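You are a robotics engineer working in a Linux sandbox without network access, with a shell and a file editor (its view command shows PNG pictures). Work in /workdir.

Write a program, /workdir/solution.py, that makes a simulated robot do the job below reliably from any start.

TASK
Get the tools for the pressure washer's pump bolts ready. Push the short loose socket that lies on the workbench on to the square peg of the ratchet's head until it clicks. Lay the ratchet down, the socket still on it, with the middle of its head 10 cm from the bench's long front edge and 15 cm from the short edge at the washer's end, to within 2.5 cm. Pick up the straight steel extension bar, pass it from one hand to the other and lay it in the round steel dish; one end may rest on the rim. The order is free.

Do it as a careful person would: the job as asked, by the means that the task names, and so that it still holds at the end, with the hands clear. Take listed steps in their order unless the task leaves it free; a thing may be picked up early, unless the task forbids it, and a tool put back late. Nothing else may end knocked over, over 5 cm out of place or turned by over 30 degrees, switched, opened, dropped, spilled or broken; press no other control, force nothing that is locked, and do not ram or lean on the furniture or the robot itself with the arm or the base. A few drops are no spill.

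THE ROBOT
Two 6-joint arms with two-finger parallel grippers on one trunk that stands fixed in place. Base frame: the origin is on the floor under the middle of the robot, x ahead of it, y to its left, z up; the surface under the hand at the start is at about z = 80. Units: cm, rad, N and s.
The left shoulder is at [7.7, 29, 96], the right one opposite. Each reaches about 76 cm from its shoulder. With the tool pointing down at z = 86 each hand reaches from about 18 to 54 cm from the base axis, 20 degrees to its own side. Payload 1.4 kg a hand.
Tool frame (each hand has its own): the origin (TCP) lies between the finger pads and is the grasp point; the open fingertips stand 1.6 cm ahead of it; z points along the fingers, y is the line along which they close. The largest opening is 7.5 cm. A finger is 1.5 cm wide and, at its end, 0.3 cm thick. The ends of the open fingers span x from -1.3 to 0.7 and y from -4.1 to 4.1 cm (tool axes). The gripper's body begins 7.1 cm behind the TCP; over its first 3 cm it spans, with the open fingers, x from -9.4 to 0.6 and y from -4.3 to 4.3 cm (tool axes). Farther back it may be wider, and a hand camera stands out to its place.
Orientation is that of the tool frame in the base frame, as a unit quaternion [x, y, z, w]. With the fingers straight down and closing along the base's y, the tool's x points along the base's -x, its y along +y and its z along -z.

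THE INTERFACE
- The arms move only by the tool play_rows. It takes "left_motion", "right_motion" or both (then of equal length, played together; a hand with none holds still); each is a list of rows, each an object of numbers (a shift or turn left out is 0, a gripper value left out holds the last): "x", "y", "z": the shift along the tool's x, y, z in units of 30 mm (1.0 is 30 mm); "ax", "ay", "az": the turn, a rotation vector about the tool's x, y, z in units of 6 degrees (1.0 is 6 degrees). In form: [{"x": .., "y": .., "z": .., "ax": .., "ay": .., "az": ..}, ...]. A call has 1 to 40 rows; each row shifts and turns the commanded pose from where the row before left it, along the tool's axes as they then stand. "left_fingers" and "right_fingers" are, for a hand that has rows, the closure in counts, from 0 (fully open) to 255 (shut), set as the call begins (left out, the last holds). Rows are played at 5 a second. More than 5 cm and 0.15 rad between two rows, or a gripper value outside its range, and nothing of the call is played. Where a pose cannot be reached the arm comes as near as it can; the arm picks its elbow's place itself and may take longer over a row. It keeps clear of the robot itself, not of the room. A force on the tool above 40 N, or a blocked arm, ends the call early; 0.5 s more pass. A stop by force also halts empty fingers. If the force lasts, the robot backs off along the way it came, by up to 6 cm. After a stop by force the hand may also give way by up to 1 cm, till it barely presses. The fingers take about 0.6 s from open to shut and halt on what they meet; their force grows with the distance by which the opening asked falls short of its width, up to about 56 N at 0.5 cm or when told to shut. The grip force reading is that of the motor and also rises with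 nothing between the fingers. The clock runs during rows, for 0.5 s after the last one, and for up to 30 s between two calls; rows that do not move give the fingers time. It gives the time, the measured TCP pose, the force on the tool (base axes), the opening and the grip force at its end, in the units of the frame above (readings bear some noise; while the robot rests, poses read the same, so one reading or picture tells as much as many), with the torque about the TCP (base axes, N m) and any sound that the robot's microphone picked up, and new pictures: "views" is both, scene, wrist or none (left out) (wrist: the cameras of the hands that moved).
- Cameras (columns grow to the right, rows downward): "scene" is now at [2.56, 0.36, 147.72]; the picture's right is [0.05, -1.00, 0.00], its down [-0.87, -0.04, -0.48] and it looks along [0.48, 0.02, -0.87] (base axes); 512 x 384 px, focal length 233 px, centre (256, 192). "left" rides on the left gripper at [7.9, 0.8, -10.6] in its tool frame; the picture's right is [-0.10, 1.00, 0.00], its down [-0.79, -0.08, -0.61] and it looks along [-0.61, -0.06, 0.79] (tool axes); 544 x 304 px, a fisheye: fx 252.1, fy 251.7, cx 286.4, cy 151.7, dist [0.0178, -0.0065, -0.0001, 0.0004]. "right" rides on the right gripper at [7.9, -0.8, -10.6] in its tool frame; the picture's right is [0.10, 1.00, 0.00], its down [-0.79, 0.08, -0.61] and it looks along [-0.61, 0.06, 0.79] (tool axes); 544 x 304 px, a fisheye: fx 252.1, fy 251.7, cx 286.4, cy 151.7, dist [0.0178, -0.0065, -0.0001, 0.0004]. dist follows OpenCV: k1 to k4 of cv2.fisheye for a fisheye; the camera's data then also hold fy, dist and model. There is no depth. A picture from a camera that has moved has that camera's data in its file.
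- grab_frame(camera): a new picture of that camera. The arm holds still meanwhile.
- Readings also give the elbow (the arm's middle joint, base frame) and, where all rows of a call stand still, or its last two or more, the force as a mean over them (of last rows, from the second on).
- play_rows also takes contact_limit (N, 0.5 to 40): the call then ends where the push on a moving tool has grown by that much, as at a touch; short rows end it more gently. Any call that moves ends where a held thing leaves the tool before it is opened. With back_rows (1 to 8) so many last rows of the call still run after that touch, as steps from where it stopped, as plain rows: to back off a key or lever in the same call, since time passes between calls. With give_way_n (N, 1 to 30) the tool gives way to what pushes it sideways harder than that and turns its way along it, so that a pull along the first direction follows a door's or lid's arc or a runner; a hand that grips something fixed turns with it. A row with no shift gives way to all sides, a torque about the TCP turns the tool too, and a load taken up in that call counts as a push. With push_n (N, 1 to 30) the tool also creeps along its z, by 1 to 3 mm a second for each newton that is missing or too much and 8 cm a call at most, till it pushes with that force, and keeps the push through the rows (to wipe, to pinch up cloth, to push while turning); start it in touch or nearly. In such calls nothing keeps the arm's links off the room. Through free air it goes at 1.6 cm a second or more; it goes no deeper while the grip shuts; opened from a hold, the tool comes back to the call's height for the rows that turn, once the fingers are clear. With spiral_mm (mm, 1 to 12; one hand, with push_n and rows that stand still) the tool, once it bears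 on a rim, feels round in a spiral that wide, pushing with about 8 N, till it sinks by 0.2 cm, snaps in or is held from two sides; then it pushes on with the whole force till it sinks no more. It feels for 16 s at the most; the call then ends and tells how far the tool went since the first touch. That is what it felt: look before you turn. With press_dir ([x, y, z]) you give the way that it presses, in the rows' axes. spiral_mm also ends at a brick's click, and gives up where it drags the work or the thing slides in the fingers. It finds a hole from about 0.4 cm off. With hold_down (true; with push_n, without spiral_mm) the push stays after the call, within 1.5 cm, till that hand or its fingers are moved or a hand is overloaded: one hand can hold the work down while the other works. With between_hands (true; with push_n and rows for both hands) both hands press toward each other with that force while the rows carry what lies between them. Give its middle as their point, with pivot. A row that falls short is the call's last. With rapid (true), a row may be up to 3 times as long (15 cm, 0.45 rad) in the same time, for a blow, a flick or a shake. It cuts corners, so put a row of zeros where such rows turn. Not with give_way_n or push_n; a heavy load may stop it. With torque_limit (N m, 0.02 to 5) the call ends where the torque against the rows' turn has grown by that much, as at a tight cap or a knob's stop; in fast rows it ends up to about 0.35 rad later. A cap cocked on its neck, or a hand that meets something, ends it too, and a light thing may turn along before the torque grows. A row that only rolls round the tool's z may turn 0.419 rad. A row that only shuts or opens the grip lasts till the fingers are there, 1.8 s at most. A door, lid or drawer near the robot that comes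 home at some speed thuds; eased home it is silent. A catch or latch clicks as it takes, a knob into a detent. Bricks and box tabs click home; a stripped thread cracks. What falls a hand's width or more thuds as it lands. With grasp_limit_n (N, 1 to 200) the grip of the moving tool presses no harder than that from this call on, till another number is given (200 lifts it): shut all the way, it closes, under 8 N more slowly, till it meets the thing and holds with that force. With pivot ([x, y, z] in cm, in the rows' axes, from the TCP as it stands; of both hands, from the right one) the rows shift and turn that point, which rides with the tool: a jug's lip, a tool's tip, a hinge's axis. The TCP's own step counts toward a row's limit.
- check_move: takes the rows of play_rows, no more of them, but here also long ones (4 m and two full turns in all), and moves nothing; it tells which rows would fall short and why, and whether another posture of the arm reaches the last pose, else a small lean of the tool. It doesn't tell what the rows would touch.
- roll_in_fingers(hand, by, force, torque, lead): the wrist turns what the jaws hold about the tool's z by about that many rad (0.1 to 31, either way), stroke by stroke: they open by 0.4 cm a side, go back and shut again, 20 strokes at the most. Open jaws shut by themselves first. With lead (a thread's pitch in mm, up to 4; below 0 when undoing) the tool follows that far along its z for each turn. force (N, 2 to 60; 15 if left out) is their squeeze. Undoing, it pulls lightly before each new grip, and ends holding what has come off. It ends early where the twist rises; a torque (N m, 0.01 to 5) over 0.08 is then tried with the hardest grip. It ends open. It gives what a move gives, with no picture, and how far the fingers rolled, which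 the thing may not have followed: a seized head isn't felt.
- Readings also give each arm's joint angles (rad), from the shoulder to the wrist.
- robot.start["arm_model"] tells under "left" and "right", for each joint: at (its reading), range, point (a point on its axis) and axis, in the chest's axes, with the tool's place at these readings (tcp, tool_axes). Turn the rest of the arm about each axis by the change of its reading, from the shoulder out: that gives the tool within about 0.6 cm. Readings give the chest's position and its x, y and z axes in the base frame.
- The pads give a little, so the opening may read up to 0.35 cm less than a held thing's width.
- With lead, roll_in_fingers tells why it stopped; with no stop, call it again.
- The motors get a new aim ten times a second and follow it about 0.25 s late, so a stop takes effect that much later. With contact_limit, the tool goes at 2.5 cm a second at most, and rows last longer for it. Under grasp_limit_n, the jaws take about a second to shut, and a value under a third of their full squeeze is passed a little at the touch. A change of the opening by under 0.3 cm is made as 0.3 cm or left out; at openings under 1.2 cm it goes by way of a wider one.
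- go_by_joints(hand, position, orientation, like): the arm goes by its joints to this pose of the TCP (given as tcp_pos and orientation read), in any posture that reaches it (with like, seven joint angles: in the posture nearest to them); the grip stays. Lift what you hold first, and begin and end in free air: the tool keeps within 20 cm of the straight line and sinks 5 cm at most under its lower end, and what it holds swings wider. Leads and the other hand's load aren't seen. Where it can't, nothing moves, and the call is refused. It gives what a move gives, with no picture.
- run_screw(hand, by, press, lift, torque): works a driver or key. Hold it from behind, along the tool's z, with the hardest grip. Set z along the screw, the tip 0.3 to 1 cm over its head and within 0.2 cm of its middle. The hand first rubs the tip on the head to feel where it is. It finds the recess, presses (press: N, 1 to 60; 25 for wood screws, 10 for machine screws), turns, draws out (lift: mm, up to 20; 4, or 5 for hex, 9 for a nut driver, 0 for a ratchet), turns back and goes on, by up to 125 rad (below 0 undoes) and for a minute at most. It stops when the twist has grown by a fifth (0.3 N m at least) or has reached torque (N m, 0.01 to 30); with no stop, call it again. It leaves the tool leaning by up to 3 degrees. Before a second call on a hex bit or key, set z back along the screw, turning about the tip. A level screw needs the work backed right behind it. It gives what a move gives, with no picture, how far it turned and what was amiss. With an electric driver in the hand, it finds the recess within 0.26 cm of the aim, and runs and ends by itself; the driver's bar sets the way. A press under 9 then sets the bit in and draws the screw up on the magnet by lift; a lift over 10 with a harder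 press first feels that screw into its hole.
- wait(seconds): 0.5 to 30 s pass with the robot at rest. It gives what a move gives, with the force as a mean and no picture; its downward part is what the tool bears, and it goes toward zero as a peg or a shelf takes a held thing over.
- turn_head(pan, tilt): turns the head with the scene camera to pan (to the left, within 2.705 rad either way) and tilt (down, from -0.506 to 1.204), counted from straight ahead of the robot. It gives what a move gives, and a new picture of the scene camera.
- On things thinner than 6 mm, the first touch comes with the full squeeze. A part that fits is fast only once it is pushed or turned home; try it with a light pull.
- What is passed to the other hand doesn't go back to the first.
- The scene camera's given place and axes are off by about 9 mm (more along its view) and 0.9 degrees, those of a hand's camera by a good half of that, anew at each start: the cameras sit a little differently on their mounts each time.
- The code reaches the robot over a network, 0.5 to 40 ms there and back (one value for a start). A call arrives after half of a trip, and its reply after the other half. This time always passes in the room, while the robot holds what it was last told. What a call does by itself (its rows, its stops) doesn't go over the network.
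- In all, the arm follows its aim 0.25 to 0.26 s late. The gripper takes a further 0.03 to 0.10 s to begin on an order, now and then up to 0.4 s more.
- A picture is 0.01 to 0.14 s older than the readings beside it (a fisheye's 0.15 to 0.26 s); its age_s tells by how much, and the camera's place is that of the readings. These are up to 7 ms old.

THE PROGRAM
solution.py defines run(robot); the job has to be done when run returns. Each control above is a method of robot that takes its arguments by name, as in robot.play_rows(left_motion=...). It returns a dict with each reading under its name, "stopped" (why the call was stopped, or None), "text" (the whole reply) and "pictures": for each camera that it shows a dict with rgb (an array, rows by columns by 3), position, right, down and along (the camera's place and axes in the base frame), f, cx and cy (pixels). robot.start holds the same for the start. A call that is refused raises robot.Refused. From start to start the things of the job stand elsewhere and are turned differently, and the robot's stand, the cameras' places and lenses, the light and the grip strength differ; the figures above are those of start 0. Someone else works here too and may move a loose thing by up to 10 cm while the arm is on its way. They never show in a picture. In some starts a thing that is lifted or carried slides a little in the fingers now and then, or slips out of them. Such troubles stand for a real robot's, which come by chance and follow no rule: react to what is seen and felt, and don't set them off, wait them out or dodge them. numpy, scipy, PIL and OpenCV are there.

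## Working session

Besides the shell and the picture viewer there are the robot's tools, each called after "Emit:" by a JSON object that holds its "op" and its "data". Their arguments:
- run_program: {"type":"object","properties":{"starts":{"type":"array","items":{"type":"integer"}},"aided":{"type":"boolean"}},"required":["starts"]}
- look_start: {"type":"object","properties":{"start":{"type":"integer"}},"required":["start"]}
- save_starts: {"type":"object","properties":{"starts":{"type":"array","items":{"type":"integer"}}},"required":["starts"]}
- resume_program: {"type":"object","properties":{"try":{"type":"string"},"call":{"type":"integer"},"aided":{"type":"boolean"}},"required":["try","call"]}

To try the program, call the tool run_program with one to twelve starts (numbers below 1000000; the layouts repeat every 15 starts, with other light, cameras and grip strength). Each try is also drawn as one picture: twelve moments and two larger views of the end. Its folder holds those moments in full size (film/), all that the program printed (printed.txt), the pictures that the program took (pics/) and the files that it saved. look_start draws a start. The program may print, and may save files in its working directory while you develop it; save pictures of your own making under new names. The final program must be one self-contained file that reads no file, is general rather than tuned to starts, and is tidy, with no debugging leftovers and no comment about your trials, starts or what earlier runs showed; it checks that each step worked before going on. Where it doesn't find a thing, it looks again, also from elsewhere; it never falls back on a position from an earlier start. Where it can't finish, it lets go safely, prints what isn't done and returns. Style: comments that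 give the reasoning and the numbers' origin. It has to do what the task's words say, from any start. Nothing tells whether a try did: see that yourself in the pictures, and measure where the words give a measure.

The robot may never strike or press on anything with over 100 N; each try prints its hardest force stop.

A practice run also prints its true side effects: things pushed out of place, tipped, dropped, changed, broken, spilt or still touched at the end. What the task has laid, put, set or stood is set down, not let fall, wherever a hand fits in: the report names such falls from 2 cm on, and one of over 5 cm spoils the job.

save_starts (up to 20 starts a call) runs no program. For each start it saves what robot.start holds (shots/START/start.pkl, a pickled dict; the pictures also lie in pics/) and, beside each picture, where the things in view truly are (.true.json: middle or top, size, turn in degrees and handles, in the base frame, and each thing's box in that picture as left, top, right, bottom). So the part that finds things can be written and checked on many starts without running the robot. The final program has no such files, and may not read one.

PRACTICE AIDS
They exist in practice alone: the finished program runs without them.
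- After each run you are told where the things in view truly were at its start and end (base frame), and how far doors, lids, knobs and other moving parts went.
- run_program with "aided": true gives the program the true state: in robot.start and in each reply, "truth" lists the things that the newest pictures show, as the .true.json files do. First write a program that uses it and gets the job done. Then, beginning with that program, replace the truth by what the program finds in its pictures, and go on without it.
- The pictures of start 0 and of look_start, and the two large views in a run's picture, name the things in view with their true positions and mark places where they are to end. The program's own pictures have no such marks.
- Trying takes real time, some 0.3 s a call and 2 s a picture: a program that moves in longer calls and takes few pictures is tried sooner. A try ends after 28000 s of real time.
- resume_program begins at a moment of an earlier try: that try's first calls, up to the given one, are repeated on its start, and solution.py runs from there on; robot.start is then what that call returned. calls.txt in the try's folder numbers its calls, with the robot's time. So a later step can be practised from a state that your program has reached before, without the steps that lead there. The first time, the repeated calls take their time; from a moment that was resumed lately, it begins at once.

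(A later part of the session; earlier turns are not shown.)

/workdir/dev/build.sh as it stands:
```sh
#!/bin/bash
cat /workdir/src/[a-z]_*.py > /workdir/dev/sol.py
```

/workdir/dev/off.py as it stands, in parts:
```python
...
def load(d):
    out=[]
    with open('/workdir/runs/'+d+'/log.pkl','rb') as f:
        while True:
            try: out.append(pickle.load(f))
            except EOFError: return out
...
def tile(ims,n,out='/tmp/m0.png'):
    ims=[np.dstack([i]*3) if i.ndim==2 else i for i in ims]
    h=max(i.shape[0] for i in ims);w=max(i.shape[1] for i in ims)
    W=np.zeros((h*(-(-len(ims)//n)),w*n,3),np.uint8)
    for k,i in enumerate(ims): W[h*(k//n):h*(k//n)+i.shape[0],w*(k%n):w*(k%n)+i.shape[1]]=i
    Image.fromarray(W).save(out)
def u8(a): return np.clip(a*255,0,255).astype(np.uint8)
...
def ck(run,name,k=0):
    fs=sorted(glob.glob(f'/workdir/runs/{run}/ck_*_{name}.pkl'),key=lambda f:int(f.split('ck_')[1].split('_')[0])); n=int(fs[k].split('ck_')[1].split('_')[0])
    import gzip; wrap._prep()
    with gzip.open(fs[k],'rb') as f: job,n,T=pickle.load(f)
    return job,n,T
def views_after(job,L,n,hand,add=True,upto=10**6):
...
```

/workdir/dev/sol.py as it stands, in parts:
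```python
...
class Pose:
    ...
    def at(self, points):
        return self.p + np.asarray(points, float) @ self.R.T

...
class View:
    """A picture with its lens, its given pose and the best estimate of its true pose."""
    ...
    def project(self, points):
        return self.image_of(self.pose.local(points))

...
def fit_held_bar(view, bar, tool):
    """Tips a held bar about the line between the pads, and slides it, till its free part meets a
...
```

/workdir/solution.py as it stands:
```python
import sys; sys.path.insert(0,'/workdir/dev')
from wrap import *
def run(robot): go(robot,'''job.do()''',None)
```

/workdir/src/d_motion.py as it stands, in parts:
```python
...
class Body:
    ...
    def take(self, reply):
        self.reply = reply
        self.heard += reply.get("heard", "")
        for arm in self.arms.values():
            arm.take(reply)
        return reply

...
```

```bash
cd /workdir; sed -n '/>>> fetch_bar/,$p' runs/034_start300/dev.txt | cut -c1-260 | head -90; ls runs/034_start306/ck*; cat dev/go.sh; cat dev/off.py
```

```text
#76 >>> fetch_bar t 204.3
#77 locate extension bar [ 32.65 -19.02  80.  ] -4.87 0.8 [('exte', [31.8, -18.8, 80.7], -91.0, 91)]
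   [#78 check_move] left hand would fall short: row 2 (row 2: the arm would meet the robot's body; short by 1.6 cm and 0.0 rad; no clear posture reaches the last pose from here; it does with the tool turned by [-0.14, 0.192, -0.105] rad about the base axes)
   [#79 check_move] left hand would fall short: row 2 (row 2: the arm would meet the robot's body; short by 2.8 cm and 0.0 rad; no clear posture reaches the last pose from here; it does with the tool turned by [0.017, 0.262, 0.0] rad about the base axes)
   [#80 check_move] left hand would fall short: row 2 (row 2: the arm would meet the robot's body; short by 0.4 cm and 0.0 rad; no clear posture reaches the last pose from here; it does with the tool turned by [-0.122, 0.209, -0.105] rad about the base axes)
   [#81 check_move] left hand would fall short: row 2 (row 2: the arm would meet the robot's body; short by 1.6 cm and 0.0 rad; no clear posture reaches the last pose from here; it does with the tool turned by [-0.122, 0.209, -0.105] rad about the base axes)
   [#82 check_move] left hand would fall short: row 2 (row 2: the arm would meet the robot's body; short by 4.2 cm and 0.0 rad; no clear posture reaches the last pose from here; it does with the tool turned by [0.035, 0.524, -0.017] rad about the base axes)
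   [#83 check_move] left hand would fall short: row 2 (row 2: the arm would meet the robot's body; short by 2.8 cm and 0.0 rad; no clear posture reaches the last pose from here; it does with the tool turned by [0.035, 0.262, 0.0] rad about the base axes)
   [#84 check_move] left hand would fall short: row 2 (row 2: the arm would meet the robot's body; short by 5.4 cm and 0.017 rad; no clear posture reaches the last pose from here; it does with the tool turned by [0.035, 0.524, -0.017] rad about the base axes)
   [#85 check_move] left hand would fall short: row 2 (row 2: the arm would meet the robot's body; short by 0.4 cm and 0.0 rad; no clear posture reaches the last pose from here; it does with the tool turned by [-0.105, 0.209, -0.105] rad about the base axes)
   [#86 check_move] left hand would fall short: row 2 (row 2: the arm would meet the robot's body; short by 1.7 cm and 0.0 rad; no clear posture reaches the last pose from here; it does with the tool turned by [-0.105, 0.209, -0.105] rad about the base axes)
   [#87 check_move] left hand would fall short: row 2 (row 2: the arm would meet the robot's body; short by 4.2 cm and 0.0 rad; no clear posture reaches the last pose from here; it does with the tool turned by [0.087, 0.524, -0.017] rad about the base axes)
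   [#88 check_move] left hand would fall short: row 1, 2 (row 1: the arm would meet the robot's body; short by 0.8 cm and 0.087 rad; no clear posture reaches the last pose from here; it does with the tool turned by [0.035, 0.524, -0.017] rad about the base axe
   [#89 check_move] left hand would fall short: row 2 (row 2: the arm would meet the robot's body; short by 3.0 cm and 0.0 rad; no clear posture reaches the last pose from here; it does with the tool turned by [0.07, 0.262, 0.0] rad about the base axes)
   [#90 check_move] left hand would fall short: row 2 (row 2: the arm would meet the robot's body; short by 5.3 cm and 0.017 rad; no clear posture reaches the last pose from here; it does with the tool turned by [0.087, 0.524, -0.017] rad about the base axes)
   [#91 check_move] left hand would fall short: row 2 (row 2: the arm would meet the robot's body; short by 0.5 cm and 0.0 rad; no clear posture reaches the last pose from here; it does with the tool turned by [-0.087, 0.227, -0.105] rad about the base axes)
   [#92 check_move] left hand would fall short: row 2 (row 2: the arm would meet the robot's body; short by 1.8 cm and 0.0 rad; no clear posture reaches the last pose from here; it does with the tool turned by [-0.087, 0.227, -0.105] rad about the base axes)
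   [#93 check_move] left hand would fall short: row 2 (row 2: the arm would meet the robot's body; short by 4.2 cm and 0.0 rad; no clear posture reaches the last pose from here; it does with the tool turned by [-0.157, 0.419, -0.279] rad about the base axes)
   [#94 check_move] left hand would fall short: row 1, 2 (row 1: the arm would meet the robot's body; short by 0.8 cm and 0.087 rad; no clear posture reaches the last pose from here; it does with the tool turned by [0.087, 0.524, -0.017] rad about the base axe
   [#95 check_move] every row is in reach
#96 last look extension bar rise 3.0 shift [-0.02 -0.2   0.  ] 0.82 [('exte', [31.8, -18.8, 80.7], -91.0, 91)]
#104 grasped 1.09 [ 0.11 -0.53  0.27] [('exte', [31.8, -20.3, 80.8], -109.0, 91)]
#104 bar grip: slant 26.32 -20.15 [-4.65  0.02  1.8 ]
#104 >>> pass_bar t 236.8
#104 offer 8 32 6.0
   [#109 grab_frame] taken
#109 bar sighted [34.14 -4.63 87.27] [ 0.01 -1.    0.01] -> [34.29 -4.49 86.33] [ 0.04 -0.98 -0.2 ] 0.49 [('exte', [34.0, -3.8, 87.3], -177.0, 91)]
#114 both 1.28 1.08 [-1.  -0.9  0. ] [-0.8  0.   0.5] [ 1.98 -0.27  0.66] [('exte', [34.2, -3.7, 87.3], -176.0, 91)]
   [#119 grab_frame] taken
#119 bar sighted [34.51 -4.68 86.06] [-0.04  0.98  0.19] -> [34.62 -4.02 85.47] [ 0.01  1.   -0.09] 0.98 [('exte', [34.3, -3.8, 87.0], -175.0, 92)]
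#119 >>> lay_bar t 270.4
#120 locate dish [ 48.66 -17.53  80.  ] 0.0 0.75 []
Setback: the right hand cannot get at the dish.
#120 >>> clear_hands t 277.8
   [#121 check_move] every row is in reach
#121 carry right rise 3.0
#127 set down right [0.37 0.33 0.54] [ 0.4 -0.3  5.3]
   [#129 play_rows] right hand out of reach, approached as far as the arm can: row 4 (row 4: the arm would meet the robot's body; short by 0.7 cm and 0.0 rad)
   [#131 play_rows] right hand out of reach, approached as far as the arm can: row 2 (row 2: the arm would meet the robot's body; short by 2.5 cm and 0.0 rad)
Setback: the right hand was held up on its way.
   [#132 play_rows] right hand out of reach, approached as far as the arm can: row 1 (row 1: the arm would meet the robot's body; short by 2.5 cm and 0.0 rad)
Setback: the right hand was held up on its way.
   [#133 play_rows] right hand out of reach, approached as far as the arm can: row 1 (row 1: the arm would meet the robot's body; short by 2.7 cm and 0.0 rad)
Setback: the right hand was held up on its way.
#133 >>> look_round t 301.1
   [#138 play_rows] right hand out of reach, approached as far as the arm can: row 1 (row 1: the arm would meet the robot's body; short by 1.4 cm and 0.14 rad)
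   [#143 grab_frame] taken
#143 stock dish [ 48.86 -16.96  80.  ] 0.0 0.19
#143 stock ratchet [34.04 17.32 80.  ] -61.25 0.61
#143 stock extension bar [36.39 -5.77 80.  ] 8.12 0.39
Setback: the dish is not to be seen.
#143 >>> clear_hands t 333.0
#143 >>> look_round t 333.0
   [#152 grab_frame] taken
#152 stock dish [ 48.73 -17.12  80.  ] 0.0 0.67
#152 stock ratchet [34.08 17.2  80.  ] -61.5 0.62
#152 stock extension bar [36.14 -5.16 80.  ] -179.0 0.7
#153 locate extension bar [36.11 -5.16 80.  ] -179.88 0.71 [('exte', [36.3, -5.2, 80.7], -93.0, 91)]
   [#154 check_move] right hand would fall short: row 2 (row 2: the arm would meet the robot's body; short by 0.4 cm and 0.0 rad; no clear posture reaches the last pose from here; it does with the tool turned by [-0.175, 0.175, -0.105] rad about the base axes)
   [#155 check_move] right hand would fall short: row 2 (row 2: the arm would meet the robot's body; short by 1.8 cm and 0.0 rad; no clear posture reaches the last pose from here; it does with the tool turned by [-0.157, 0.175, -0.105] rad about the base axes)
   [#156 check_move] every row is in reach
#157 last look extension bar rise 3.0 shift [ 0.   -0.06  0.  ] 0.5 [('exte', [36.3, -5.2, 80.7], -93.0, 91)]
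#164 grasped 1.46 [ 0.13  0.03 -0.07] [('exte', [36.3, -5.5, 80.7], -97.0, 91)]
#164 bar grip: slant 25.45 0.17 [-4.79 -0.    1.8 ]
#166 >>> lay_bar t 418.1
#167 locate dish [ 48.54 -17.32  80.  ] 0.0 0.63 []
   [#168 check_move] every row is in reach
#168 dish goal [ 42.21 -18.25  85.81] 0.63
#173 set down right [ 0.17  0.01 -0.02] [3.5 2.6 2.7]
#173 [('exte', [47.1, -17.6, 83.8], -127.0, 104), ('stee', [49.0, -17.0, 82.1], -90.0, 0)]
#177 locate dish [ 48.68 -17.18  80.  ] 0.0 0.62 []
#177 in dish 0.47 [('exte', [47.0, -17.3, 83.7], -106.0, 103), ('stee', [49.0, -17.0, 82.1], -90.0, 0)]
#179 locate ratchet [34.   17.45 80.  ] -61.25 0.74 [('ratc', [33.5, 18.1, 81.6], -61.0, 23)]
#179 laid [-0.74  0.51 -0.  ] [('ratc', [33.5, 18.1, 81.6], -61.0, 23), ('sock', [36.9, 10.7, 83.3], -60.0, 24)]
#179 >>> clear_hands t 446.7
The job is done.
calls 180 real time 1041 cpu 147
runs/034_start306/ck_101_lay_bar.pkl
runs/034_start306/ck_102_clear_hands.pkl
runs/034_start306/ck_115_look_round.pkl
runs/034_start306/ck_126_clear_hands.pkl
runs/034_start306/ck_129_look_round.pkl
runs/034_start306/ck_140_clear_hands.pkl
runs/034_start306/ck_143_look_round.pkl
runs/034_start306/ck_154_clear_hands.pkl
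runs/034_start306/ck_157_look_round.pkl
runs/034_start306/ck_168_clear_hands.pkl
runs/034_start306/ck_16_fit_socket_on.pkl
runs/034_start306/ck_172_clear_hands.pkl
runs/034_start306/ck_28_take_ratchet.pkl
runs/034_start306/ck_44_find_head.pkl
runs/034_start306/ck_62_lay_ratchet.pkl
runs/034_start306/ck_76_fetch_bar.pkl
runs/034_start306/ck_86_pass_bar.pkl
#!/bin/bash
# go.sh [code [run call]] : writes the dev solution.py
/workdir/dev/build.sh
if [ -n "$2" ]; then R="('$2',$3)"; else R=None; fi
cat > /workdir/solution.py <<F
import sys; sys.path.insert(0,'/workdir/dev')
from wrap import *
def run(robot): go(robot,'''${1:-job.do()}''',$R)
F
import sys; sys.path.insert(0,'/workdir/dev')
import pickle, json, numpy as np
from PIL import Image
import sol
from sol import *
np.set_printoptions(precision=2,suppress=True,linewidth=200)
def load(d):
    out=[]
    with open('/workdir/runs/'+d+'/log.pkl','rb') as f:
        while True:
            try: out.append(pickle.load(f))
            except EOFError: return out
def _old_resurvey(d,ncal=12,upto=10**6):
    """rebuilds the survey from a log"""
    L=load(d); arms={h:Arm(h,L[0][2]) for h in HANDS}; s=None; views=[]; T={}
    for t in L[0][2].get('truth',[]): T[t['name']]=t
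    for n,k,r in L[1:upto]:
        if 'left_tcp_pos' in r:
            for a in arms.values(): a.take(r)
        for c,p in r.get('pictures',{}).items():
            if c=='scene':
                if s is None:
                    s=Survey(arms,View(p))
                    for t in r.get('truth',[]): T[t['name']]=t
            elif len(views)<ncal:
                views.append(View(p,arms[c]))
                if len(views)==ncal: s.calibrate(views)
            else: s.add(View(p,arms[c]))
    return s,T
def tile(ims,n,out='/tmp/m0.png'):
    ims=[np.dstack([i]*3) if i.ndim==2 else i for i in ims]
    h=max(i.shape[0] for i in ims);w=max(i.shape[1] for i in ims)
    W=np.zeros((h*(-(-len(ims)//n)),w*n,3),np.uint8)
    for k,i in enumerate(ims): W[h*(k//n):h*(k//n)+i.shape[0],w*(k%n):w*(k%n)+i.shape[1]]=i
    Image.fromarray(W).save(out)
def u8(a): return np.clip(a*255,0,255).astype(np.uint8)
def plot(x,y,c=None,size=300,title='',equal=False,lines=False):
    x=np.array(x,float);y=np.array(y,float); im=np.full((size,size,3),255,np.uint8)
    mx=np.abs(x).max()*1.1+1e-9; my=np.abs(y).max()*1.1+1e-9
    if equal: mx=my=max(mx,my)
    cv2.line(im,(0,size//2),(size,size//2),(200,200,200)); cv2.line(im,(size//2,0),(size//2,size),(200,200,200))
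    P=[(int(size/2*(1+a/mx)),int(size/2*(1-b/my))) for a,b in zip(x,y)]
    for i,p in enumerate(P):
        col={1:(255,0,0),-1:(0,0,255),0:(0,160,0)}[int(c[i])] if c is not None else (0,0,0)
        cv2.circle(im,p,3,col,-1)
        if lines and i: cv2.line(im,P[i-1],p,(150,150,150))
    cv2.putText(im,f'{title} x{mx:.2f} y{my:.2f}',(3,14),0,0.45,(0,0,0)); cv2.rectangle(im,(0,0),(size-1,size-1),(0,0,0)); return im
import glob, wrap
def ck(run,name,k=0):
    fs=sorted(glob.glob(f'/workdir/runs/{run}/ck_*_{name}.pkl'),key=lambda f:int(f.split('ck_')[1].split('_')[0])); n=int(fs[k].split('ck_')[1].split('_')[0])
    import gzip; wrap._prep()
    with gzip.open(fs[k],'rb') as f: job,n,T=pickle.load(f)
    return job,n,T
def views_after(job,L,n,hand,add=True,upto=10**6):
    out=[]
    for i,(nm,k,r) in enumerate(L[1:],1):
        if i<=n or i>upto or 'left_tcp_pos' not in r: continue
        for a in job.arms.values(): a.take(r)
        job.body.reply=r
        if hand in r.get('pictures',{}):
            v=job.body.pictured(hand)
            if add: job.body.survey.add(v)
            out.append((i,v,{t['name']:t for t in r.get('truth',[])}))
    return out
```

```bash
cd /workdir; cat src/c_things.py
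```

```text
# ---------------------------------------------------------------- finding things

class Shape:
    """A thing's outline from above: half widths along its x axis (cm), seen at `height`.
    `top` is its greatest height, `width` what the fingers meet, and `least` the score under
    which a match is not believed. A thing's frame has its origin on the bench."""

    def __init__(self, name, profile, height, top, width, least):
        self.name, self.height, self.top, self.width, self.least = name, height, top, width, least
        along, half = np.array(profile, float).T
        self.turns = along.max() > 2 * half.max()
        outline = np.r_[np.c_[along, half], np.c_[along, -half][::-1]].astype(np.float32)
        self.hull = np.array([(x, y, z) for x, y in outline for z in (0, top)])
        self.radius = np.linalg.norm(outline, axis=1).max() + 0.8
        step = 0.05 if self.radius < 3 else 0.1
        spots = np.stack(np.meshgrid(*[np.arange(-self.radius, self.radius, step)] * 2), -1)
        spots = spots.reshape(-1, 2)
        spots = spots[np.abs(spots[:, 1]) < half.max() + 0.7]
        depth = np.array([cv2.pointPolygonTest(outline, tuple(s), True) for s in spots])
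        # Steel is expected in a band inside the outline, and wood in a band outside it.
        inner, outer = (depth > 0) & (depth < 0.9), (depth < 0) & (depth > -0.6)
        self.spots = np.c_[spots, np.zeros(len(spots))][inner | outer]
        self.weights = (inner / inner.sum() - outer / outer.sum())[inner | outer]
        self.filling = np.c_[spots, np.zeros(len(spots))][depth > 0][::23]

    def kernel(self, yaw, cell):
        middle = int(self.radius / cell) + 1
        cells = np.round(self.spots @ about(UP, yaw).T / cell).astype(int) + middle
        kernel = np.zeros((2 * middle + 1, 2 * middle + 1), np.float32)
        np.add.at(kernel, (cells[:, 0], cells[:, 1]), self.weights)
        return kernel


def disc(radius):
    return [(-radius * np.cos(a), radius * np.sin(a)) for a in np.linspace(0, np.pi, 25)]


# Sizes are those of 3/8 inch drive tools, as measured in calibrated pictures; the outlines are
# a little narrower, as the flanks mirror the wood. The ratchet's x runs from the middle of its
# neck toward the head, the bar's from its middle toward the thick end.
SOCKET_LENGTH = 2.7
NECK_TO_PEG, NECK_HEIGHT = 7.08, 1.2
BAR_LENGTH, BAR_AXIS = 15.0, 0.7
DISH_RADIUS, DISH_FLOOR, DISH_HEIGHT = 7.35, 1.2, 4.2
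BAR_TIP_IN_DISH = 5.3   # from the dish's middle: a centimetre short of its wall
SOCKET = Shape("socket", disc(0.88), SOCKET_LENGTH, SOCKET_LENGTH, width=1.86, least=0.62)
DISH = Shape("dish", disc(DISH_RADIUS), DISH_HEIGHT, DISH_HEIGHT, width=None, least=0.42)
RATCHET = Shape("ratchet", [(-10.9, 0.55), (-8, 0.8), (-3.3, 0.8), (-2.2, 0.5), (3.7, 0.5),
                            (5.2, 1.5), (7.9, 1.5), (8.7, 0.9)], 1.45, 3.3, width=1.15, least=0.52)
BAR = Shape("extension bar", [(-7.5, 0.5), (4, 0.5), (5.2, 0.7), (7.5, 0.7)], 0.95, 1.7,
            width=1.25, least=0.5)


def climb(score, steps, rounds):
    """Pattern search from zero for the numbers with the highest score."""
    x, steps = np.zeros(len(steps)), np.array(steps, float)
    best = score(x)
    for _ in range(rounds):
        for _ in range(12):
            before = best
            for move in np.diag(steps)[steps > 0]:
                for trial in (x + move, x - move):
                    value = score(trial)
                    if value > best:
                        x, best = trial, value
                        break
            if best == before:
                break
        steps /= 2
    return x, best


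class Finder:
    """Looks for steel shapes on the wood, in views from which other things are blanked.
    Each of the `hulls` is a set of points that span such a thing."""

    def __init__(self, views, bench, hulls):
        self.views, self.bench, self.masks = views, bench, []
        for view in views:
            mask = view.clear.copy()
            for hull in hulls:
                ahead = hull[view.pose.local(hull)[:, 2] > 0]
                if len(ahead) >= 3:
                    pixels = view.project(ahead).round().astype(np.int32)
                    cv2.fillConvexPoly(mask, cv2.convexHull(pixels), 0)
            self.masks.append(mask)

    def steel_at(self, points):
        """From +0.5 where the views show steel at these points to -0.5 for wood, 0 where nothing
        is known; and how well each point is seen. Near views count for more."""
        total = weight = seen = 0.0
        for view, mask in zip(self.views, self.masks):
            pixels = view.project(points)
            clear = sample(mask, pixels)
            share = clear / (((points - view.pose.p) ** 2).sum(-1) / 400) ** 2
            total = total + share * (sample(view.steel, pixels) - 0.5)
            weight, seen = weight + share, np.maximum(seen, clear)
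        seen = (seen * self.bench.covers(points, 0.3)).astype(np.float32)
        return (total / (weight + 1e-9) * seen).astype(np.float32), seen

    def search(self, shape, allowed):
        """The best place for a shape among the allowed cells of the coarse grid: (pose, score)."""
        steel, _ = self.steel_at(COARSE.points + shape.height * UP)
        best, pose = -np.inf, None
        for yaw in range(0, 360, 3) if shape.turns else [0]:
            score = cv2.filter2D(steel, -1, shape.kernel(yaw, COARSE.cell),
                                 borderType=cv2.BORDER_CONSTANT)
            score[~allowed] = -1
            cell = np.unravel_index(score.argmax(), score.shape)
            if score[cell] > best:
                best, pose = score[cell], Pose(COARSE.place(cell), about(UP, yaw))
        return self.refine(shape, pose)

    def refine(self, shape, pose, lengthwise=True):
        """The best place near this one, at its height: (pose, score). A perfect match scores 1,
        also if up to a quarter of it is hidden."""
        reach = shape.radius + 3
        x, y, z = pose.p
        grid = Grid(x - reach, x + reach, y - reach, y + reach, 0.07)
        steel, seen = self.steel_at(grid.points + (z - BENCH_Z + shape.height) * UP)
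        steel = blur(steel, 1.0)

        def moved(by):
            return Pose(pose.at([by[0], by[1], 0]), about(UP, by[2]) @ pose.R)

        def under(image, by):
            return sample(image, grid.pixels(moved(by).at(shape.spots)))

        by, score = climb(lambda by: under(steel, by) @ shape.weights,
                          [0.3 * lengthwise, 0.3, 2.0 * shape.turns], 5)
        return moved(by), score / max(under(seen, by) @ np.abs(shape.weights) / 2, 0.75)


def contrast(view, points, outward, sigma):
    """How much brighter the view is just outward of these points than just inward of them."""
    here = view.project(points)
    across = (0.7 + 0.5 * sigma) * unit(view.project(points + 0.05 * outward) - here)
    sides = sample(view.soft(sigma), np.array([here + across, here - across]))
    return sides[0] - sides[1]


def fit_socket(view, socket, sideways=False):
    """Slides a socket (origin at its foot, z up its axis) along its x, which in a hand runs
    between the pads, till its dark mouth meets the one in the view: (pose, score). The rim round
    the mouth may be dark or bright, so the radius is left open."""
    outward = np.array([level(a) for a in range(0, 360, 6)])

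    def score(x, sigma):
        points = socket.at(x[2] * outward + [x[0], x[1], SOCKET_LENGTH])
        return np.tanh(contrast(view, points, outward @ socket.R.T, sigma) / 0.5).mean()

    offsets = np.arange(-0.8, 0.81, 0.1)
    start = max((np.array([a, b, 0.85]) for a in offsets for b in (offsets if sideways else [0])),
                key=lambda x: score(x, 1.2))
    x, best = climb(lambda x: score(start + x, 0.7), [0.04, 0.04 * sideways, 0.04], 4)
    return socket @ Pose([*(start + x)[:2], 0]), best


def fit_held_bar(view, bar, tool):
    """Tips a held bar about the line between the pads, and slides it, till its free part meets a
    strip of steel between wood in the view: (pose, score up to 1). The strip may lie a little
    aside. The view is from above and tells a tip only to some 6 degrees, so less is ignored."""
    pivot = bar.at([bar.local(tool.p)[0], 0, BAR_AXIS])
    lengths = np.arange(2.5, BAR_LENGTH, 0.2)       # nearer than that the fingers are in the way
    best = (0.0, bar, 0)
    for tip in range(-35, 36):
        axes = about(tool.R[:, 1], tip) @ bar.R
        line = pivot + lengths[:, None] * axes[:, 0]
        across = unit(np.cross(axes[:, 0], pivot - view.pose.p))
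        steel = sample(view.steel, view.project(line + np.arange(-2, 2.1, 0.2)[:, None, None] * across))
        ridge = steel[6:-6] - np.maximum(steel[:-12], steel[12:])
        gain = np.cumsum(ridge - 0.4, axis=1)
        row, end = np.unravel_index(gain.argmax(), gain.shape)
        if gain.max() > best[0]:
            axes = axes if abs(tip) > 9 else bar.R
            seen = Pose(pivot + axes @ [lengths[end] - BAR_LENGTH / 2, 0, -BAR_AXIS], axes)
            best = (gain.max(), seen, ridge[row, :end + 1].mean() * (lengths[end] > 6))
    return best[1:]


def bar_in_dish(view, dish):
    """How clearly (up to 1) a dark strip, a little narrower than the bar, runs from the dish's
    rim down to its floor. The empty dish shows only soft glints, which stay under 0.25."""
    shares, best = np.linspace(0.1, 0.8, 24)[:, None], 0.0
    for yaw in range(0, 360, 3):
        high = dish.at(-DISH_RADIUS * level(yaw) + (DISH_HEIGHT + BAR_AXIS) * UP)
        for aside in np.arange(-3, 3.1, 0.25):
            low = dish.at(5 * level(yaw) + aside * level(yaw + 90) + (DISH_FLOOR + BAR_AXIS) * UP)
            axis = low + shares * (high - low)
            across = unit(np.cross(high - low, view.pose.p - axis))
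            outward = np.array([across, -across])
            flanks = np.tanh(contrast(view, axis + 0.58 * outward, outward, 0.7) / 0.3)
            best = max(best, (flanks * sample(view.clear, view.project(axis))).mean(1).min())
    return best


class Head:
    """The ratchet's head in its own axes: from the peg's foot, x away from the handle and z up
    the peg. Its chrome shows any shade, but the two screws are always dark and its edges stay."""

    PEG_HALF, PEG_TOP = 0.45, 1.08
    RING = 0.87
    SCREWS = np.array([[-1.77, 0.605, 0], [-1.77, -0.605, 0]])
    OUTLINE = [(-2.85, 0.72), (-1.75, 1.46), (0.86, 1.46), (1.68, 0.8)]
    OUTLINE_Z = -0.15
    MIDDLE = np.array([-0.7, 0, -0.7])
    HEIGHT = 2.15           # of the peg's foot above the bench
    ROLL = 23.0             # it rests on its reversing lever and one edge of its back

    def __init__(self):
        half, top = self.PEG_HALF, self.PEG_TOP
        corners = [(half, half), (-half, half), (-half, -half), (half, -half)]
        lines = [((*a, top), (*b, top), 8) for a, b in zip(corners, corners[1:] + corners[:1])]
        lines += [((*a, 0.25), (*a, top), 6) for a in corners]
        ring = [(*(self.RING * level(a))[:2], 0.07) for a in range(0, 361, 15)]
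        lines += [(a, b, 1) for a, b in zip(ring, ring[1:])]
        rim = [(x, y, self.OUTLINE_Z) for x, y in self.OUTLINE]
        rim += [(x, -y, z) for x, y, z in rim[::-1]]
        lines += [(a, b, 4) for a, b in zip(rim, rim[1:])]
        self.edges = np.concatenate([np.linspace(a, b, 2 * n + 1)[1::2] for a, b, n in lines])
        self.ways = np.concatenate([np.tile(unit(np.subtract(b, a)), (n, 1)) for a, b, n in lines])
        circle = np.array([level(a) for a in range(0, 360, 45)])
        self.dots = self.SCREWS[:, None] + 0.07 * circle
        self.halos = self.SCREWS[:, None] + 0.33 * circle

    def resting(self, ratchet, roll=ROLL):
        """Where the head is if the ratchet lies on the bench at this pose."""
        return ratchet @ Pose([NECK_TO_PEG, -0.5 * np.sin(np.radians(roll)), self.HEIGHT],
                              about([1, 0, 0], roll))

    def carrier(self, head):
        """The ratchet's frame that goes with this head."""
        return head @ self.resting(Pose(np.zeros(3))).inverse()

    def score(self, pose, views, sigma):
        total = 0.0
        for view in views:
            grey = view.soft(sigma)
            pixels = view.project(pose.at(np.r_[self.edges, self.edges + 0.1 * self.ways]))
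            here, way = pixels[:len(self.edges)], unit(pixels[len(self.edges):] - pixels[:len(self.edges)])
            across = (0.7 + 0.5 * sigma) * way[:, ::-1] * [1, -1]
            sides = sample(grey, np.array([here + across, here - across]))
            edges = np.tanh(np.abs(sides[0] - sides[1]) / 0.35) * sample(view.clear, here)
            pixels = view.project(pose.at(np.array([self.halos, self.dots])))
            halos, dots = sample(grey, pixels)
            darkness = np.sort(halos, 1)[:, :5].mean(1) - dots.mean(1)
            screws = np.tanh(darkness / 0.6) * sample(view.clear, pixels[1, :, 0])
            total += edges.mean() + screws.mean()
        return total / len(views)

    def fit(self, pose, views, free, within=0.6):
        """The pose near this one that suits the views; `free` are first steps for shifts along
        the ratchet's x, level y and the vertical (cm) and for roll and yaw (degrees)."""
        along = pose.R[:, 0]
        across = unit(np.cross(UP, along))

        def moved(x):
            return Pose(pose.p + x[0] * along + x[1] * across + x[2] * UP,
                        about(UP, x[4]) @ about(along, x[3]) @ pose.R)

        offsets = np.arange(-within, within + 0.01, 0.1)
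        start = max((np.array([a, b, 0, 0, 0]) for a in offsets for b in offsets),
                    key=lambda x: self.score(moved(x), views, 1.2))
        start += climb(lambda x: self.score(moved(start + x), views, 1.2), free, 2)[0]
        x, score = climb(lambda x: self.score(moved(start + x), views, 0.7), np.array(free) / 2, 4)
        return moved(start + x), score

    def follow(self, pose, view):
        """Shifts the head in its own plane till the screw nearer the camera meets the darkest
        dot about it. That one stays in sight when the socket and the fingers hide the rest."""
        k = np.argmin(np.linalg.norm(pose.at(self.SCREWS) - view.pose.p, axis=1))

        def darkness(shifts, sigma):
            points = np.array([self.halos[k], self.dots[k]]) + shifts[..., None, None, :]
            greys = sample(view.soft(sigma), view.project(pose.at(points)))
            return np.sort(greys[..., 0, :], -1)[..., :6].mean(-1) - greys[..., 1, :].mean(-1)

        shifts = np.stack(np.meshgrid(*[np.arange(-0.5, 0.51, 0.02)] * 2, [0.0]), -1).reshape(-1, 3)
        values = darkness(shifts, 0.7)
        return pose @ Pose(shifts[values.argmax()]), values.max()


HEAD = Head()
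```

```bash
cd /workdir; for d in runs/034_start3*; do echo == $d; grep -h -E "bar grip|bar sighted|both|in dish|dish goal|Setback|^calls|locate extension" $d/dev.txt | cut -c1-230 | head -12; done
```

```text
== runs/034_start300
#77 locate extension bar [ 32.65 -19.02  80.  ] -4.87 0.8 [('exte', [31.8, -18.8, 80.7], -91.0, 91)]
#104 bar grip: slant 26.32 -20.15 [-4.65  0.02  1.8 ]
#109 bar sighted [34.14 -4.63 87.27] [ 0.01 -1.    0.01] -> [34.29 -4.49 86.33] [ 0.04 -0.98 -0.2 ] 0.49 [('exte', [34.0, -3.8, 87.3], -177.0, 91)]
#114 both 1.28 1.08 [-1.  -0.9  0. ] [-0.8  0.   0.5] [ 1.98 -0.27  0.66] [('exte', [34.2, -3.7, 87.3], -176.0, 91)]
#119 bar sighted [34.51 -4.68 86.06] [-0.04  0.98  0.19] -> [34.62 -4.02 85.47] [ 0.01  1.   -0.09] 0.98 [('exte', [34.3, -3.8, 87.0], -175.0, 92)]
Setback: the right hand cannot get at the dish.
Setback: the right hand was held up on its way.
Setback: the right hand was held up on its way.
Setback: the right hand was held up on its way.
Setback: the dish is not to be seen.
#153 locate extension bar [36.11 -5.16 80.  ] -179.88 0.71 [('exte', [36.3, -5.2, 80.7], -93.0, 91)]
#164 bar grip: slant 25.45 0.17 [-4.79 -0.    1.8 ]
== runs/034_start301
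#86 locate extension bar [ 37.09 -14.69  80.  ] -5.87 0.81 [('exte', [36.9, -13.8, 80.7], -91.0, 91)]
#96 bar grip: slant 30.59 -5.8 [-4.99  0.01  1.79]
#100 bar sighted [39.2   0.08 87.32] [-0.02 -1.   -0.  ] -> [39.22  0.87 87.32] [-0.02 -1.   -0.  ] 0.68 [('exte', [39.2, 1.9, 87.4], -178.0, 91)]
#108 both 1.1 1.09 [-2.3 -4.5  2.8] [ 0.5  3.3 -0.1] [ 3.14 -0.13  1.46] [('exte', [39.4, 3.4, 86.7], 178.0, 88)]
#113 bar sighted [38.88  2.02 85.67] [-0.    1.    0.01] -> [38.88  1.53 85.67] [-0.    1.    0.01] 0.97 [('exte', [39.1, 3.0, 85.9], -179.0, 90)]
#115 dish goal [ 48.8  -14.24  85.17] 0.7
#124 in dish 0.48 [('exte', [53.0, -12.3, 83.6], 122.0, 103), ('stee', [54.0, -12.0, 82.1], -90.0, 0)]
calls 127 real time 835 cpu 94
== runs/034_start302
#82 locate extension bar [ 36.62 -20.4   80.  ] -7.12 0.8 [('exte', [36.8, -18.8, 80.7], -91.0, 91)]
#94 bar grip: slant 40.6 -11.99 [-5.12  0.01  1.71]
#99 bar sighted [38.48 -9.35 87.23] [-0.02 -1.   -0.  ] -> [38.49 -8.63 87.23] [-0.02 -1.   -0.  ] 0.8 [('exte', [38.9, -6.9, 87.3], -179.0, 91)]
#106 both 1.13 1.09 [-0.2 -1.   0.2] [-0.2  0.4  0. ] [ 2.03 -0.21  0.8 ] [('exte', [39.2, -6.8, 87.2], -178.0, 90)]
#111 bar sighted [38.53 -8.63 86.72] [ 0.02  1.   -0.  ] -> [38.52 -8.92 86.72] [ 0.02  1.   -0.  ] 0.98 [('exte', [39.2, -6.9, 87.1], -177.0, 91)]
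#113 dish goal [ 48.87 -19.56  84.24] 0.77
#122 in dish 0.57 [('exte', [52.9, -17.0, 83.7], 118.0, 103), ('stee', [54.0, -17.0, 82.1], -90.0, 0)]
calls 125 real time 798 cpu 92
== runs/034_start303
#79 locate extension bar [ 44.63 -24.08  80.  ] -5.5 0.69 [('exte', [41.8, -23.8, 80.7], -91.0, 91)]
#89 bar grip: slant 56.64 -15.11 [-5.27  0.01  1.51]
#94 bar sighted [ 42.46 -13.32  90.52] [ 0.02 -1.    0.02] -> [ 42.43 -11.65  90.49] [ 0.02 -1.    0.02] 0.99 [('exte', [41.1, -11.8, 90.3], -9.0, 92)]
#99 both 1.12 1.11 [-1.7 -0.6  0.9] [-0.4 -0.5 -0.6] [ 2.03 -0.27  0.84] [('exte', [41.3, -11.7, 90.3], -8.0, 92)]
#104 bar sighted [ 42.34 -11.6   90.04] [-0.02  1.   -0.02] -> [ 42.33 -11.46  90.04] [-0.02  1.   -0.02] 0.99 [('exte', [41.2, -11.8, 90.1], -11.0, 92)]
#106 dish goal [ 55.73 -22.14  84.34] 0.61
#116 in dish 0.54 [('exte', [56.9, -22.2, 83.6], -176.0, 104), ('stee', [59.0, -22.0, 82.1], -90.0, 0)]
calls 119 real time 829 cpu 87
== runs/034_start304
#76 locate extension bar [ 37.98 -19.05  80.  ] -4.62 0.77 [('exte', [36.8, -18.8, 80.7], -91.0, 91)]
#91 bar grip: slant 35.79 -14.63 [-4.83  0.01  1.75]
#96 bar sighted [39.07 -4.33 86.98] [ 0.   -1.   -0.01] -> [39.07 -3.7  86.99] [ 0.   -1.   -0.01] 0.76 [('exte', [38.9, -3.6, 86.9], -179.0, 90)]
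#103 both 1.15 1.1 [-1.8 -2.4  1.6] [-0.2  1.3  0.6] [ 2.2  -0.1   0.82] [('exte', [39.1, -3.2, 86.8], -179.0, 90)]
#108 bar sighted [39.19 -3.31 86.67] [-0.01  1.    0.01] -> [39.19 -3.22 86.67] [-0.01  1.    0.01] 0.97 [('exte', [39.0, -3.2, 86.6], -179.0, 90)]
#110 dish goal [ 49.7  -17.57  84.33] 0.74
#119 in dish 0.48 [('exte', [52.3, -17.2, 83.7], 118.0, 103), ('stee', [54.0, -17.0, 82.1], -90.0, 0)]
calls 122 real time 791 cpu 90
== runs/034_start305
#77 locate extension bar [ 38.53 -23.2   80.  ] -3.63 0.78 [('exte', [36.8, -23.8, 80.7], -91.0, 91)]
#91 bar grip: slant 41.13 -23.32 [-5.    0.01  1.71]
#96 bar sighted [ 39.5  -12.62  87.36] [ 0.04 -1.    0.01] -> [ 39.35 -11.76  88.08] [ 0.01 -0.98  0.18] 0.75 [('exte', [38.8, -12.6, 87.1], -177.0, 91)]
#104 both 0.0 1.1 [-2.1 -2.3  0.4] [-1.4  1.3 -0.2] [ 2.95 -0.31  1.13] [('exte', [38.9, -11.8, 86.2], 174.0, 87)]
#109 bar sighted [ 39.56 -11.03  87.38] [ 0.01 -0.99  0.16] -> [ 39.71 -11.24  86.47] [ 0.05 -1.   -0.06] 0.79 [('exte', [38.9, -12.0, 86.3], 174.0, 87)]
#114 both 1.13 1.08 [ 0.  -0.6  1.9] [-1.2  0.9 -1.6] [ 1.95 -0.24 -0.26] [('exte', [38.9, -12.0, 86.3], 174.0, 87)]
#119 bar sighted [ 39.76 -11.39  85.22] [-0.04  1.    0.06] -> [ 39.76 -11.31  85.22] [-0.04  1.    0.06] 0.96 [('exte', [38.9, -12.1, 86.1], 175.0, 88)]
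#121 dish goal [ 50.66 -21.17  84.13] 0.74
#130 in dish 0.54 [('exte', [52.0, -21.9, 83.6], -178.0, 104), ('stee', [54.0, -22.0, 82.1], -90.0, 0)]
calls 133 real time 862 cpu 93
== runs/034_start306
#77 locate extension bar [ 33.02 -12.92  80.  ] -2.38 0.79 [('exte', [31.8, -13.8, 80.7], -91.0, 91)]
#86 bar grip: slant 25.19 -2.44 [-4.86  0.    1.8 ]
#91 bar sighted [34.06  1.72 87.06] [ 0.04 -1.    0.  ] -> [34.26  2.17 85.81] [ 0.09 -0.96 -0.27] 0.53 [('exte', [34.2, 1.4, 86.8], 177.0, 89)]
#96 both 1.3 1.09 [-1.6 -1.   1. ] [-0.6 -0.1  1.3] [ 2.02 -0.02  0.89] [('exte', [34.3, 1.5, 86.7], 177.0, 88)]
#101 bar sighted [34.36  2.24 85.71] [-0.09  0.96  0.27] -> [34.5   3.05 84.72] [-0.02  0.99 -0.16] 0.97 [('exte', [34.3, 1.5, 86.6], 178.0, 89)]
Setback: the right hand cannot get at the dish.
Setback: the right hand was held up on its way.
Setback: the right hand was held up on its way.
Setback: the right hand was held up on its way.
Setback: the right hand was held up on its way.
Setback: the right hand was held up on its way.
Setback: the right hand was held up on its way.
== runs/034_start307
#80 locate extension bar [ 43.46 -18.78  80.  ] -4.0 0.8 [('exte', [41.8, -18.8, 80.7], -91.0, 91)]
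#90 bar grip: slant 45.96 -3.69 [-5.17  0.01  1.66]
#95 bar sighted [41.51 -8.07 87.21] [ 0.03 -1.    0.  ] -> [41.48 -7.1  87.21] [ 0.03 -1.    0.  ] 0.98 [('exte', [40.9, -7.2, 87.1], -178.0, 91)]
#100 both 1.12 1.08 [-3.5 -1.3 -0.1] [ 0.1 -0.6  0.4] [ 2.21 -0.21  0.75] [('exte', [40.9, -7.1, 87.0], -178.0, 91)]
#105 bar sighted [41.42 -7.06 86.83] [-0.03  1.   -0.  ] -> [41.42 -7.01 86.83] [-0.03  1.   -0.  ] 0.97 [('exte', [40.9, -7.2, 86.9], -178.0, 91)]
#107 dish goal [ 55.29 -17.1   84.3 ] 0.6
#116 in dish 0.61 [('exte', [57.2, -17.4, 83.7], 118.0, 103), ('stee', [59.0, -17.0, 82.1], -90.0, 0)]
calls 119 real time 822 cpu 90
== runs/034_start308
#78 locate extension bar [ 38.87 -19.41  80.  ] -5.75 0.77 [('exte', [36.8, -18.8, 80.7], -91.0, 91)]
#88 bar grip: slant 40.48 -5.7 [-5.03  0.01  1.71]
#93 bar sighted [40.44 -8.79 87.1 ] [-0. -1.  0.] -> [40.45 -7.36 87.1 ] [-0. -1.  0.] 0.78 [('exte', [39.1, -7.4, 86.9], 176.0, 88)]
#99 both 1.12 1.08 [ 1.1 -1.4  1.7] [-0.8 -0.2  0. ] [ 2.   -0.2   0.82] [('exte', [39.2, -7.3, 86.8], 176.0, 88)]
#104 bar sighted [40.58 -7.35 86.9 ] [ 0.    1.   -0.01] -> [40.58 -8.   86.9 ] [ 0.    1.   -0.01] 0.97 [('exte', [39.1, -7.4, 86.7], 177.0, 88)]
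#106 dish goal [ 51.55 -18.    84.07] 0.71
#115 in dish 0.54 [('exte', [52.9, -16.9, 83.7], 118.0, 103), ('stee', [54.0, -17.0, 82.1], -90.0, 0)]
calls 118 real time 767 cpu 90
== runs/034_start309
#74 locate extension bar [ 38.03 -24.18  80.  ] -4.87 0.78 [('exte', [36.8, -23.8, 80.7], -91.0, 91)]
#86 bar grip: slant 45.91 -19.67 [-5.11  0.01  1.66]
#91 bar sighted [ 36.53 -13.18  87.09] [ 0.01 -1.   -0.  ] -> [ 36.53 -13.07  87.09] [ 0.01 -1.   -0.  ] 0.73 [('exte', [36.1, -12.2, 87.0], -177.0, 91)]
#99 both 1.15 1.13 [-1.2 -0.3  0.5] [-0.5 -0.4  0.6] [ 2.12 -0.32  0.69] [('exte', [36.2, -12.1, 86.9], -177.0, 91)]
#104 bar sighted [ 36.53 -13.06  86.75] [-0.01  1.   -0.  ] -> [ 36.52 -12.54  86.74] [-0.01  1.   -0.  ] 0.9 [('exte', [36.1, -12.2, 86.8], -177.0, 91)]
#106 dish goal [ 49.47 -22.65  84.37] 0.77
#115 in dish 0.53 [('exte', [52.2, -22.0, 83.7], 117.0, 103), ('stee', [54.0, -22.0, 82.1], -90.0, 0)]
calls 118 real time 823 cpu 93
== runs/034_start311
#78 locate extension bar [ 37.73 -19.17  80.  ] -5.5 0.79 [('exte', [36.8, -18.8, 80.7], -91.0, 91)]
#91 bar grip: slant 35.7 -15.37 [-4.9   0.01  1.75]
#96 bar sighted [39.35 -4.49 87.15] [-0.01 -1.   -0.  ] -> [39.35 -3.79 87.15] [-0.01 -1.   -0.  ] 0.83 [('exte', [39.0, -3.4, 86.9], 169.0, 84)]
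#101 both 1.08 1.08 [1.1 0.5 2.5] [1.2 0.  0.3] [ 2.2  -0.15  0.81] [('exte', [39.3, -3.3, 86.8], 169.0, 84)]
#106 bar sighted [39.47 -3.74 86.82] [0.02 1.   0.  ] -> [39.47 -3.88 86.82] [0.02 1.   0.  ] 0.99 [('exte', [39.2, -3.3, 86.6], 169.0, 84)]
#108 dish goal [ 49.69 -18.05  84.25] 0.74
#117 in dish 0.59 [('exte', [52.6, -16.8, 83.7], 121.0, 103), ('stee', [54.0, -17.0, 82.1], -90.0, 0)]
calls 120 real time 777 cpu 94
== runs/034_start313
#81 locate extension bar [ 43.62 -24.84  80.  ] -6.62 0.72 [('exte', [41.8, -23.8, 80.7], -91.0, 91)]
#91 bar grip: slant 56.2 -16.45 [-5.36  0.02  1.51]
#96 bar sighted [ 41.87 -14.13  90.43] [-0.01 -1.    0.01] -> [ 41.88 -12.97  90.41] [-0.01 -1.    0.01] 0.98 [('exte', [41.0, -12.0, 90.4], -160.0, 91)]
#101 both 1.16 1.12 [-2.6  0.   0.1] [-0.7 -0.2  1.2] [ 2.14 -0.45  0.77] [('exte', [41.2, -11.9, 90.3], -159.0, 91)]
#106 bar sighted [ 41.93 -12.95  90.16] [ 0.01  1.   -0.02] -> [ 41.94 -12.67  90.15] [ 0.01  1.   -0.02] 0.97 [('exte', [41.2, -12.0, 90.1], -154.0, 92)]
#108 dish goal [ 54.63 -23.3   84.28] 0.65
#117 in dish 0.59 [('exte', [57.0, -22.0, 83.6], -175.0, 104), ('stee', [59.0, -22.0, 82.1], -90.0, 0)]
calls 120 real time 758 cpu 93
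```

```bash
cd /workdir; cat > dev/t_sight.py <<'E'
from off import *
import sys
ims=[]
for run in sys.argv[1:]:
    L=load(run); job,n,T=ck(run,'pass_bar')
    for i,(nm,k,r) in enumerate(L[1:],1):
        if i<=n: continue
        if 'left_tcp_pos' in r:
            for a in job.arms.values(): a.take(r)
        if nm=='grab_frame':
            v=View(r['pictures']['scene']); v.pose=job.body.survey.scene.pose
            bar=job.load('left'); tool=job.arms['left'].pose
            seen,score=fit_held_bar(v,bar,tool)
            im=r['pictures']['scene']['rgb'].copy(); st=np.dstack([u8(v.steel)]*3)
            c=v.project(bar.p).astype(int); Z=5
            out=[]
            for base in (im,st):
                crop=cv2.resize(base[c[1]-30:c[1]+30,c[0]-45:c[0]+45],None,fx=Z,fy=Z,interpolation=cv2.INTER_CUBIC)
                for P,col in ((bar,(0,255,0)),(seen,(255,0,0))):
                    px=(v.project(P.at([[-7.5,0,.7],[7.5,0,.7]]))-c+[45,30]+0.5)*Z
                    for p in px: cv2.circle(crop,tuple(p.astype(int)),3,col,-1)
                out.append(crop)
            ims+=out; print(run,score,seen.R[:,0]); break
tile(ims,4)
E
cd dev; python3 t_sight.py 034_start300 034_start306 034_start305 034_start301 034_start307 034_start309
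```

```text
034_start300 0.48675814 [ 0.04 -0.98 -0.2 ]
034_start306 0.53385985 [ 0.09 -0.96 -0.27]
034_start305 0.74624616 [ 0.01 -0.98  0.18]
034_start301 0.67726076 [-0.02 -1.   -0.  ]
034_start307 0.9761898 [ 0.03 -1.    0.  ]
034_start309 0.7307799 [ 0.01 -1.   -0.  ]
```

View /tmp/m0.png

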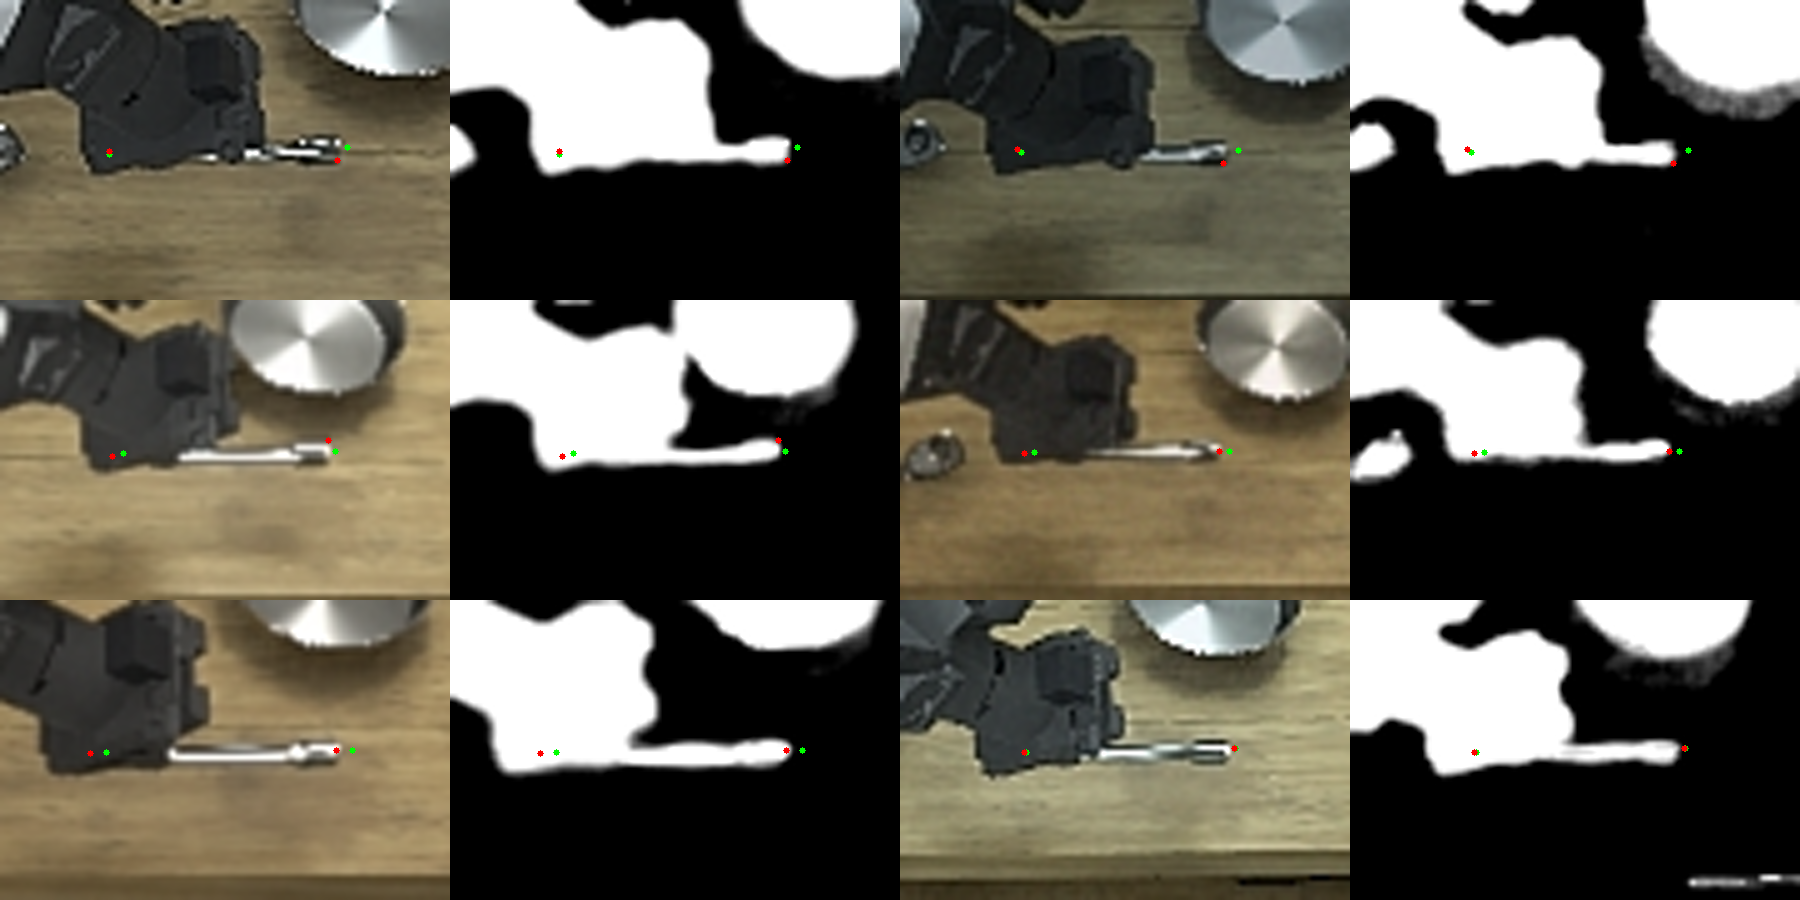

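```bash
cd /workdir; cat > dev/t_end.py <<'E'
from off import *
import sys
ims=[]
for run in sys.argv[1:]:
    L=load(run); job,n,T=ck(run,'pass_bar')
    vs=views_after(job,L,n,'right',add=False)
    for i,v,t in vs[:2]:
        ims.append(L[i][2]['pictures']['right']['rgb']); print(run,i,v.gap)
tile(ims,4)
E
cd dev; python3 t_end.py 034_start300 034_start306 034_start305 034_start301 034_start307 034_start309 034_start303 034_start311
```

```text
034_start300 110 7.46
034_start300 120 1.28
034_start306 92 7.46
034_start306 102 1.3
034_start305 97 7.46
034_start305 110 7.49
034_start301 101 7.46
034_start301 114 1.1
034_start307 96 7.46
034_start307 106 1.12
034_start309 92 7.47
034_start309 105 1.15
034_start303 95 7.46
034_start303 105 1.12
034_start311 97 7.45
034_start311 107 1.08
```

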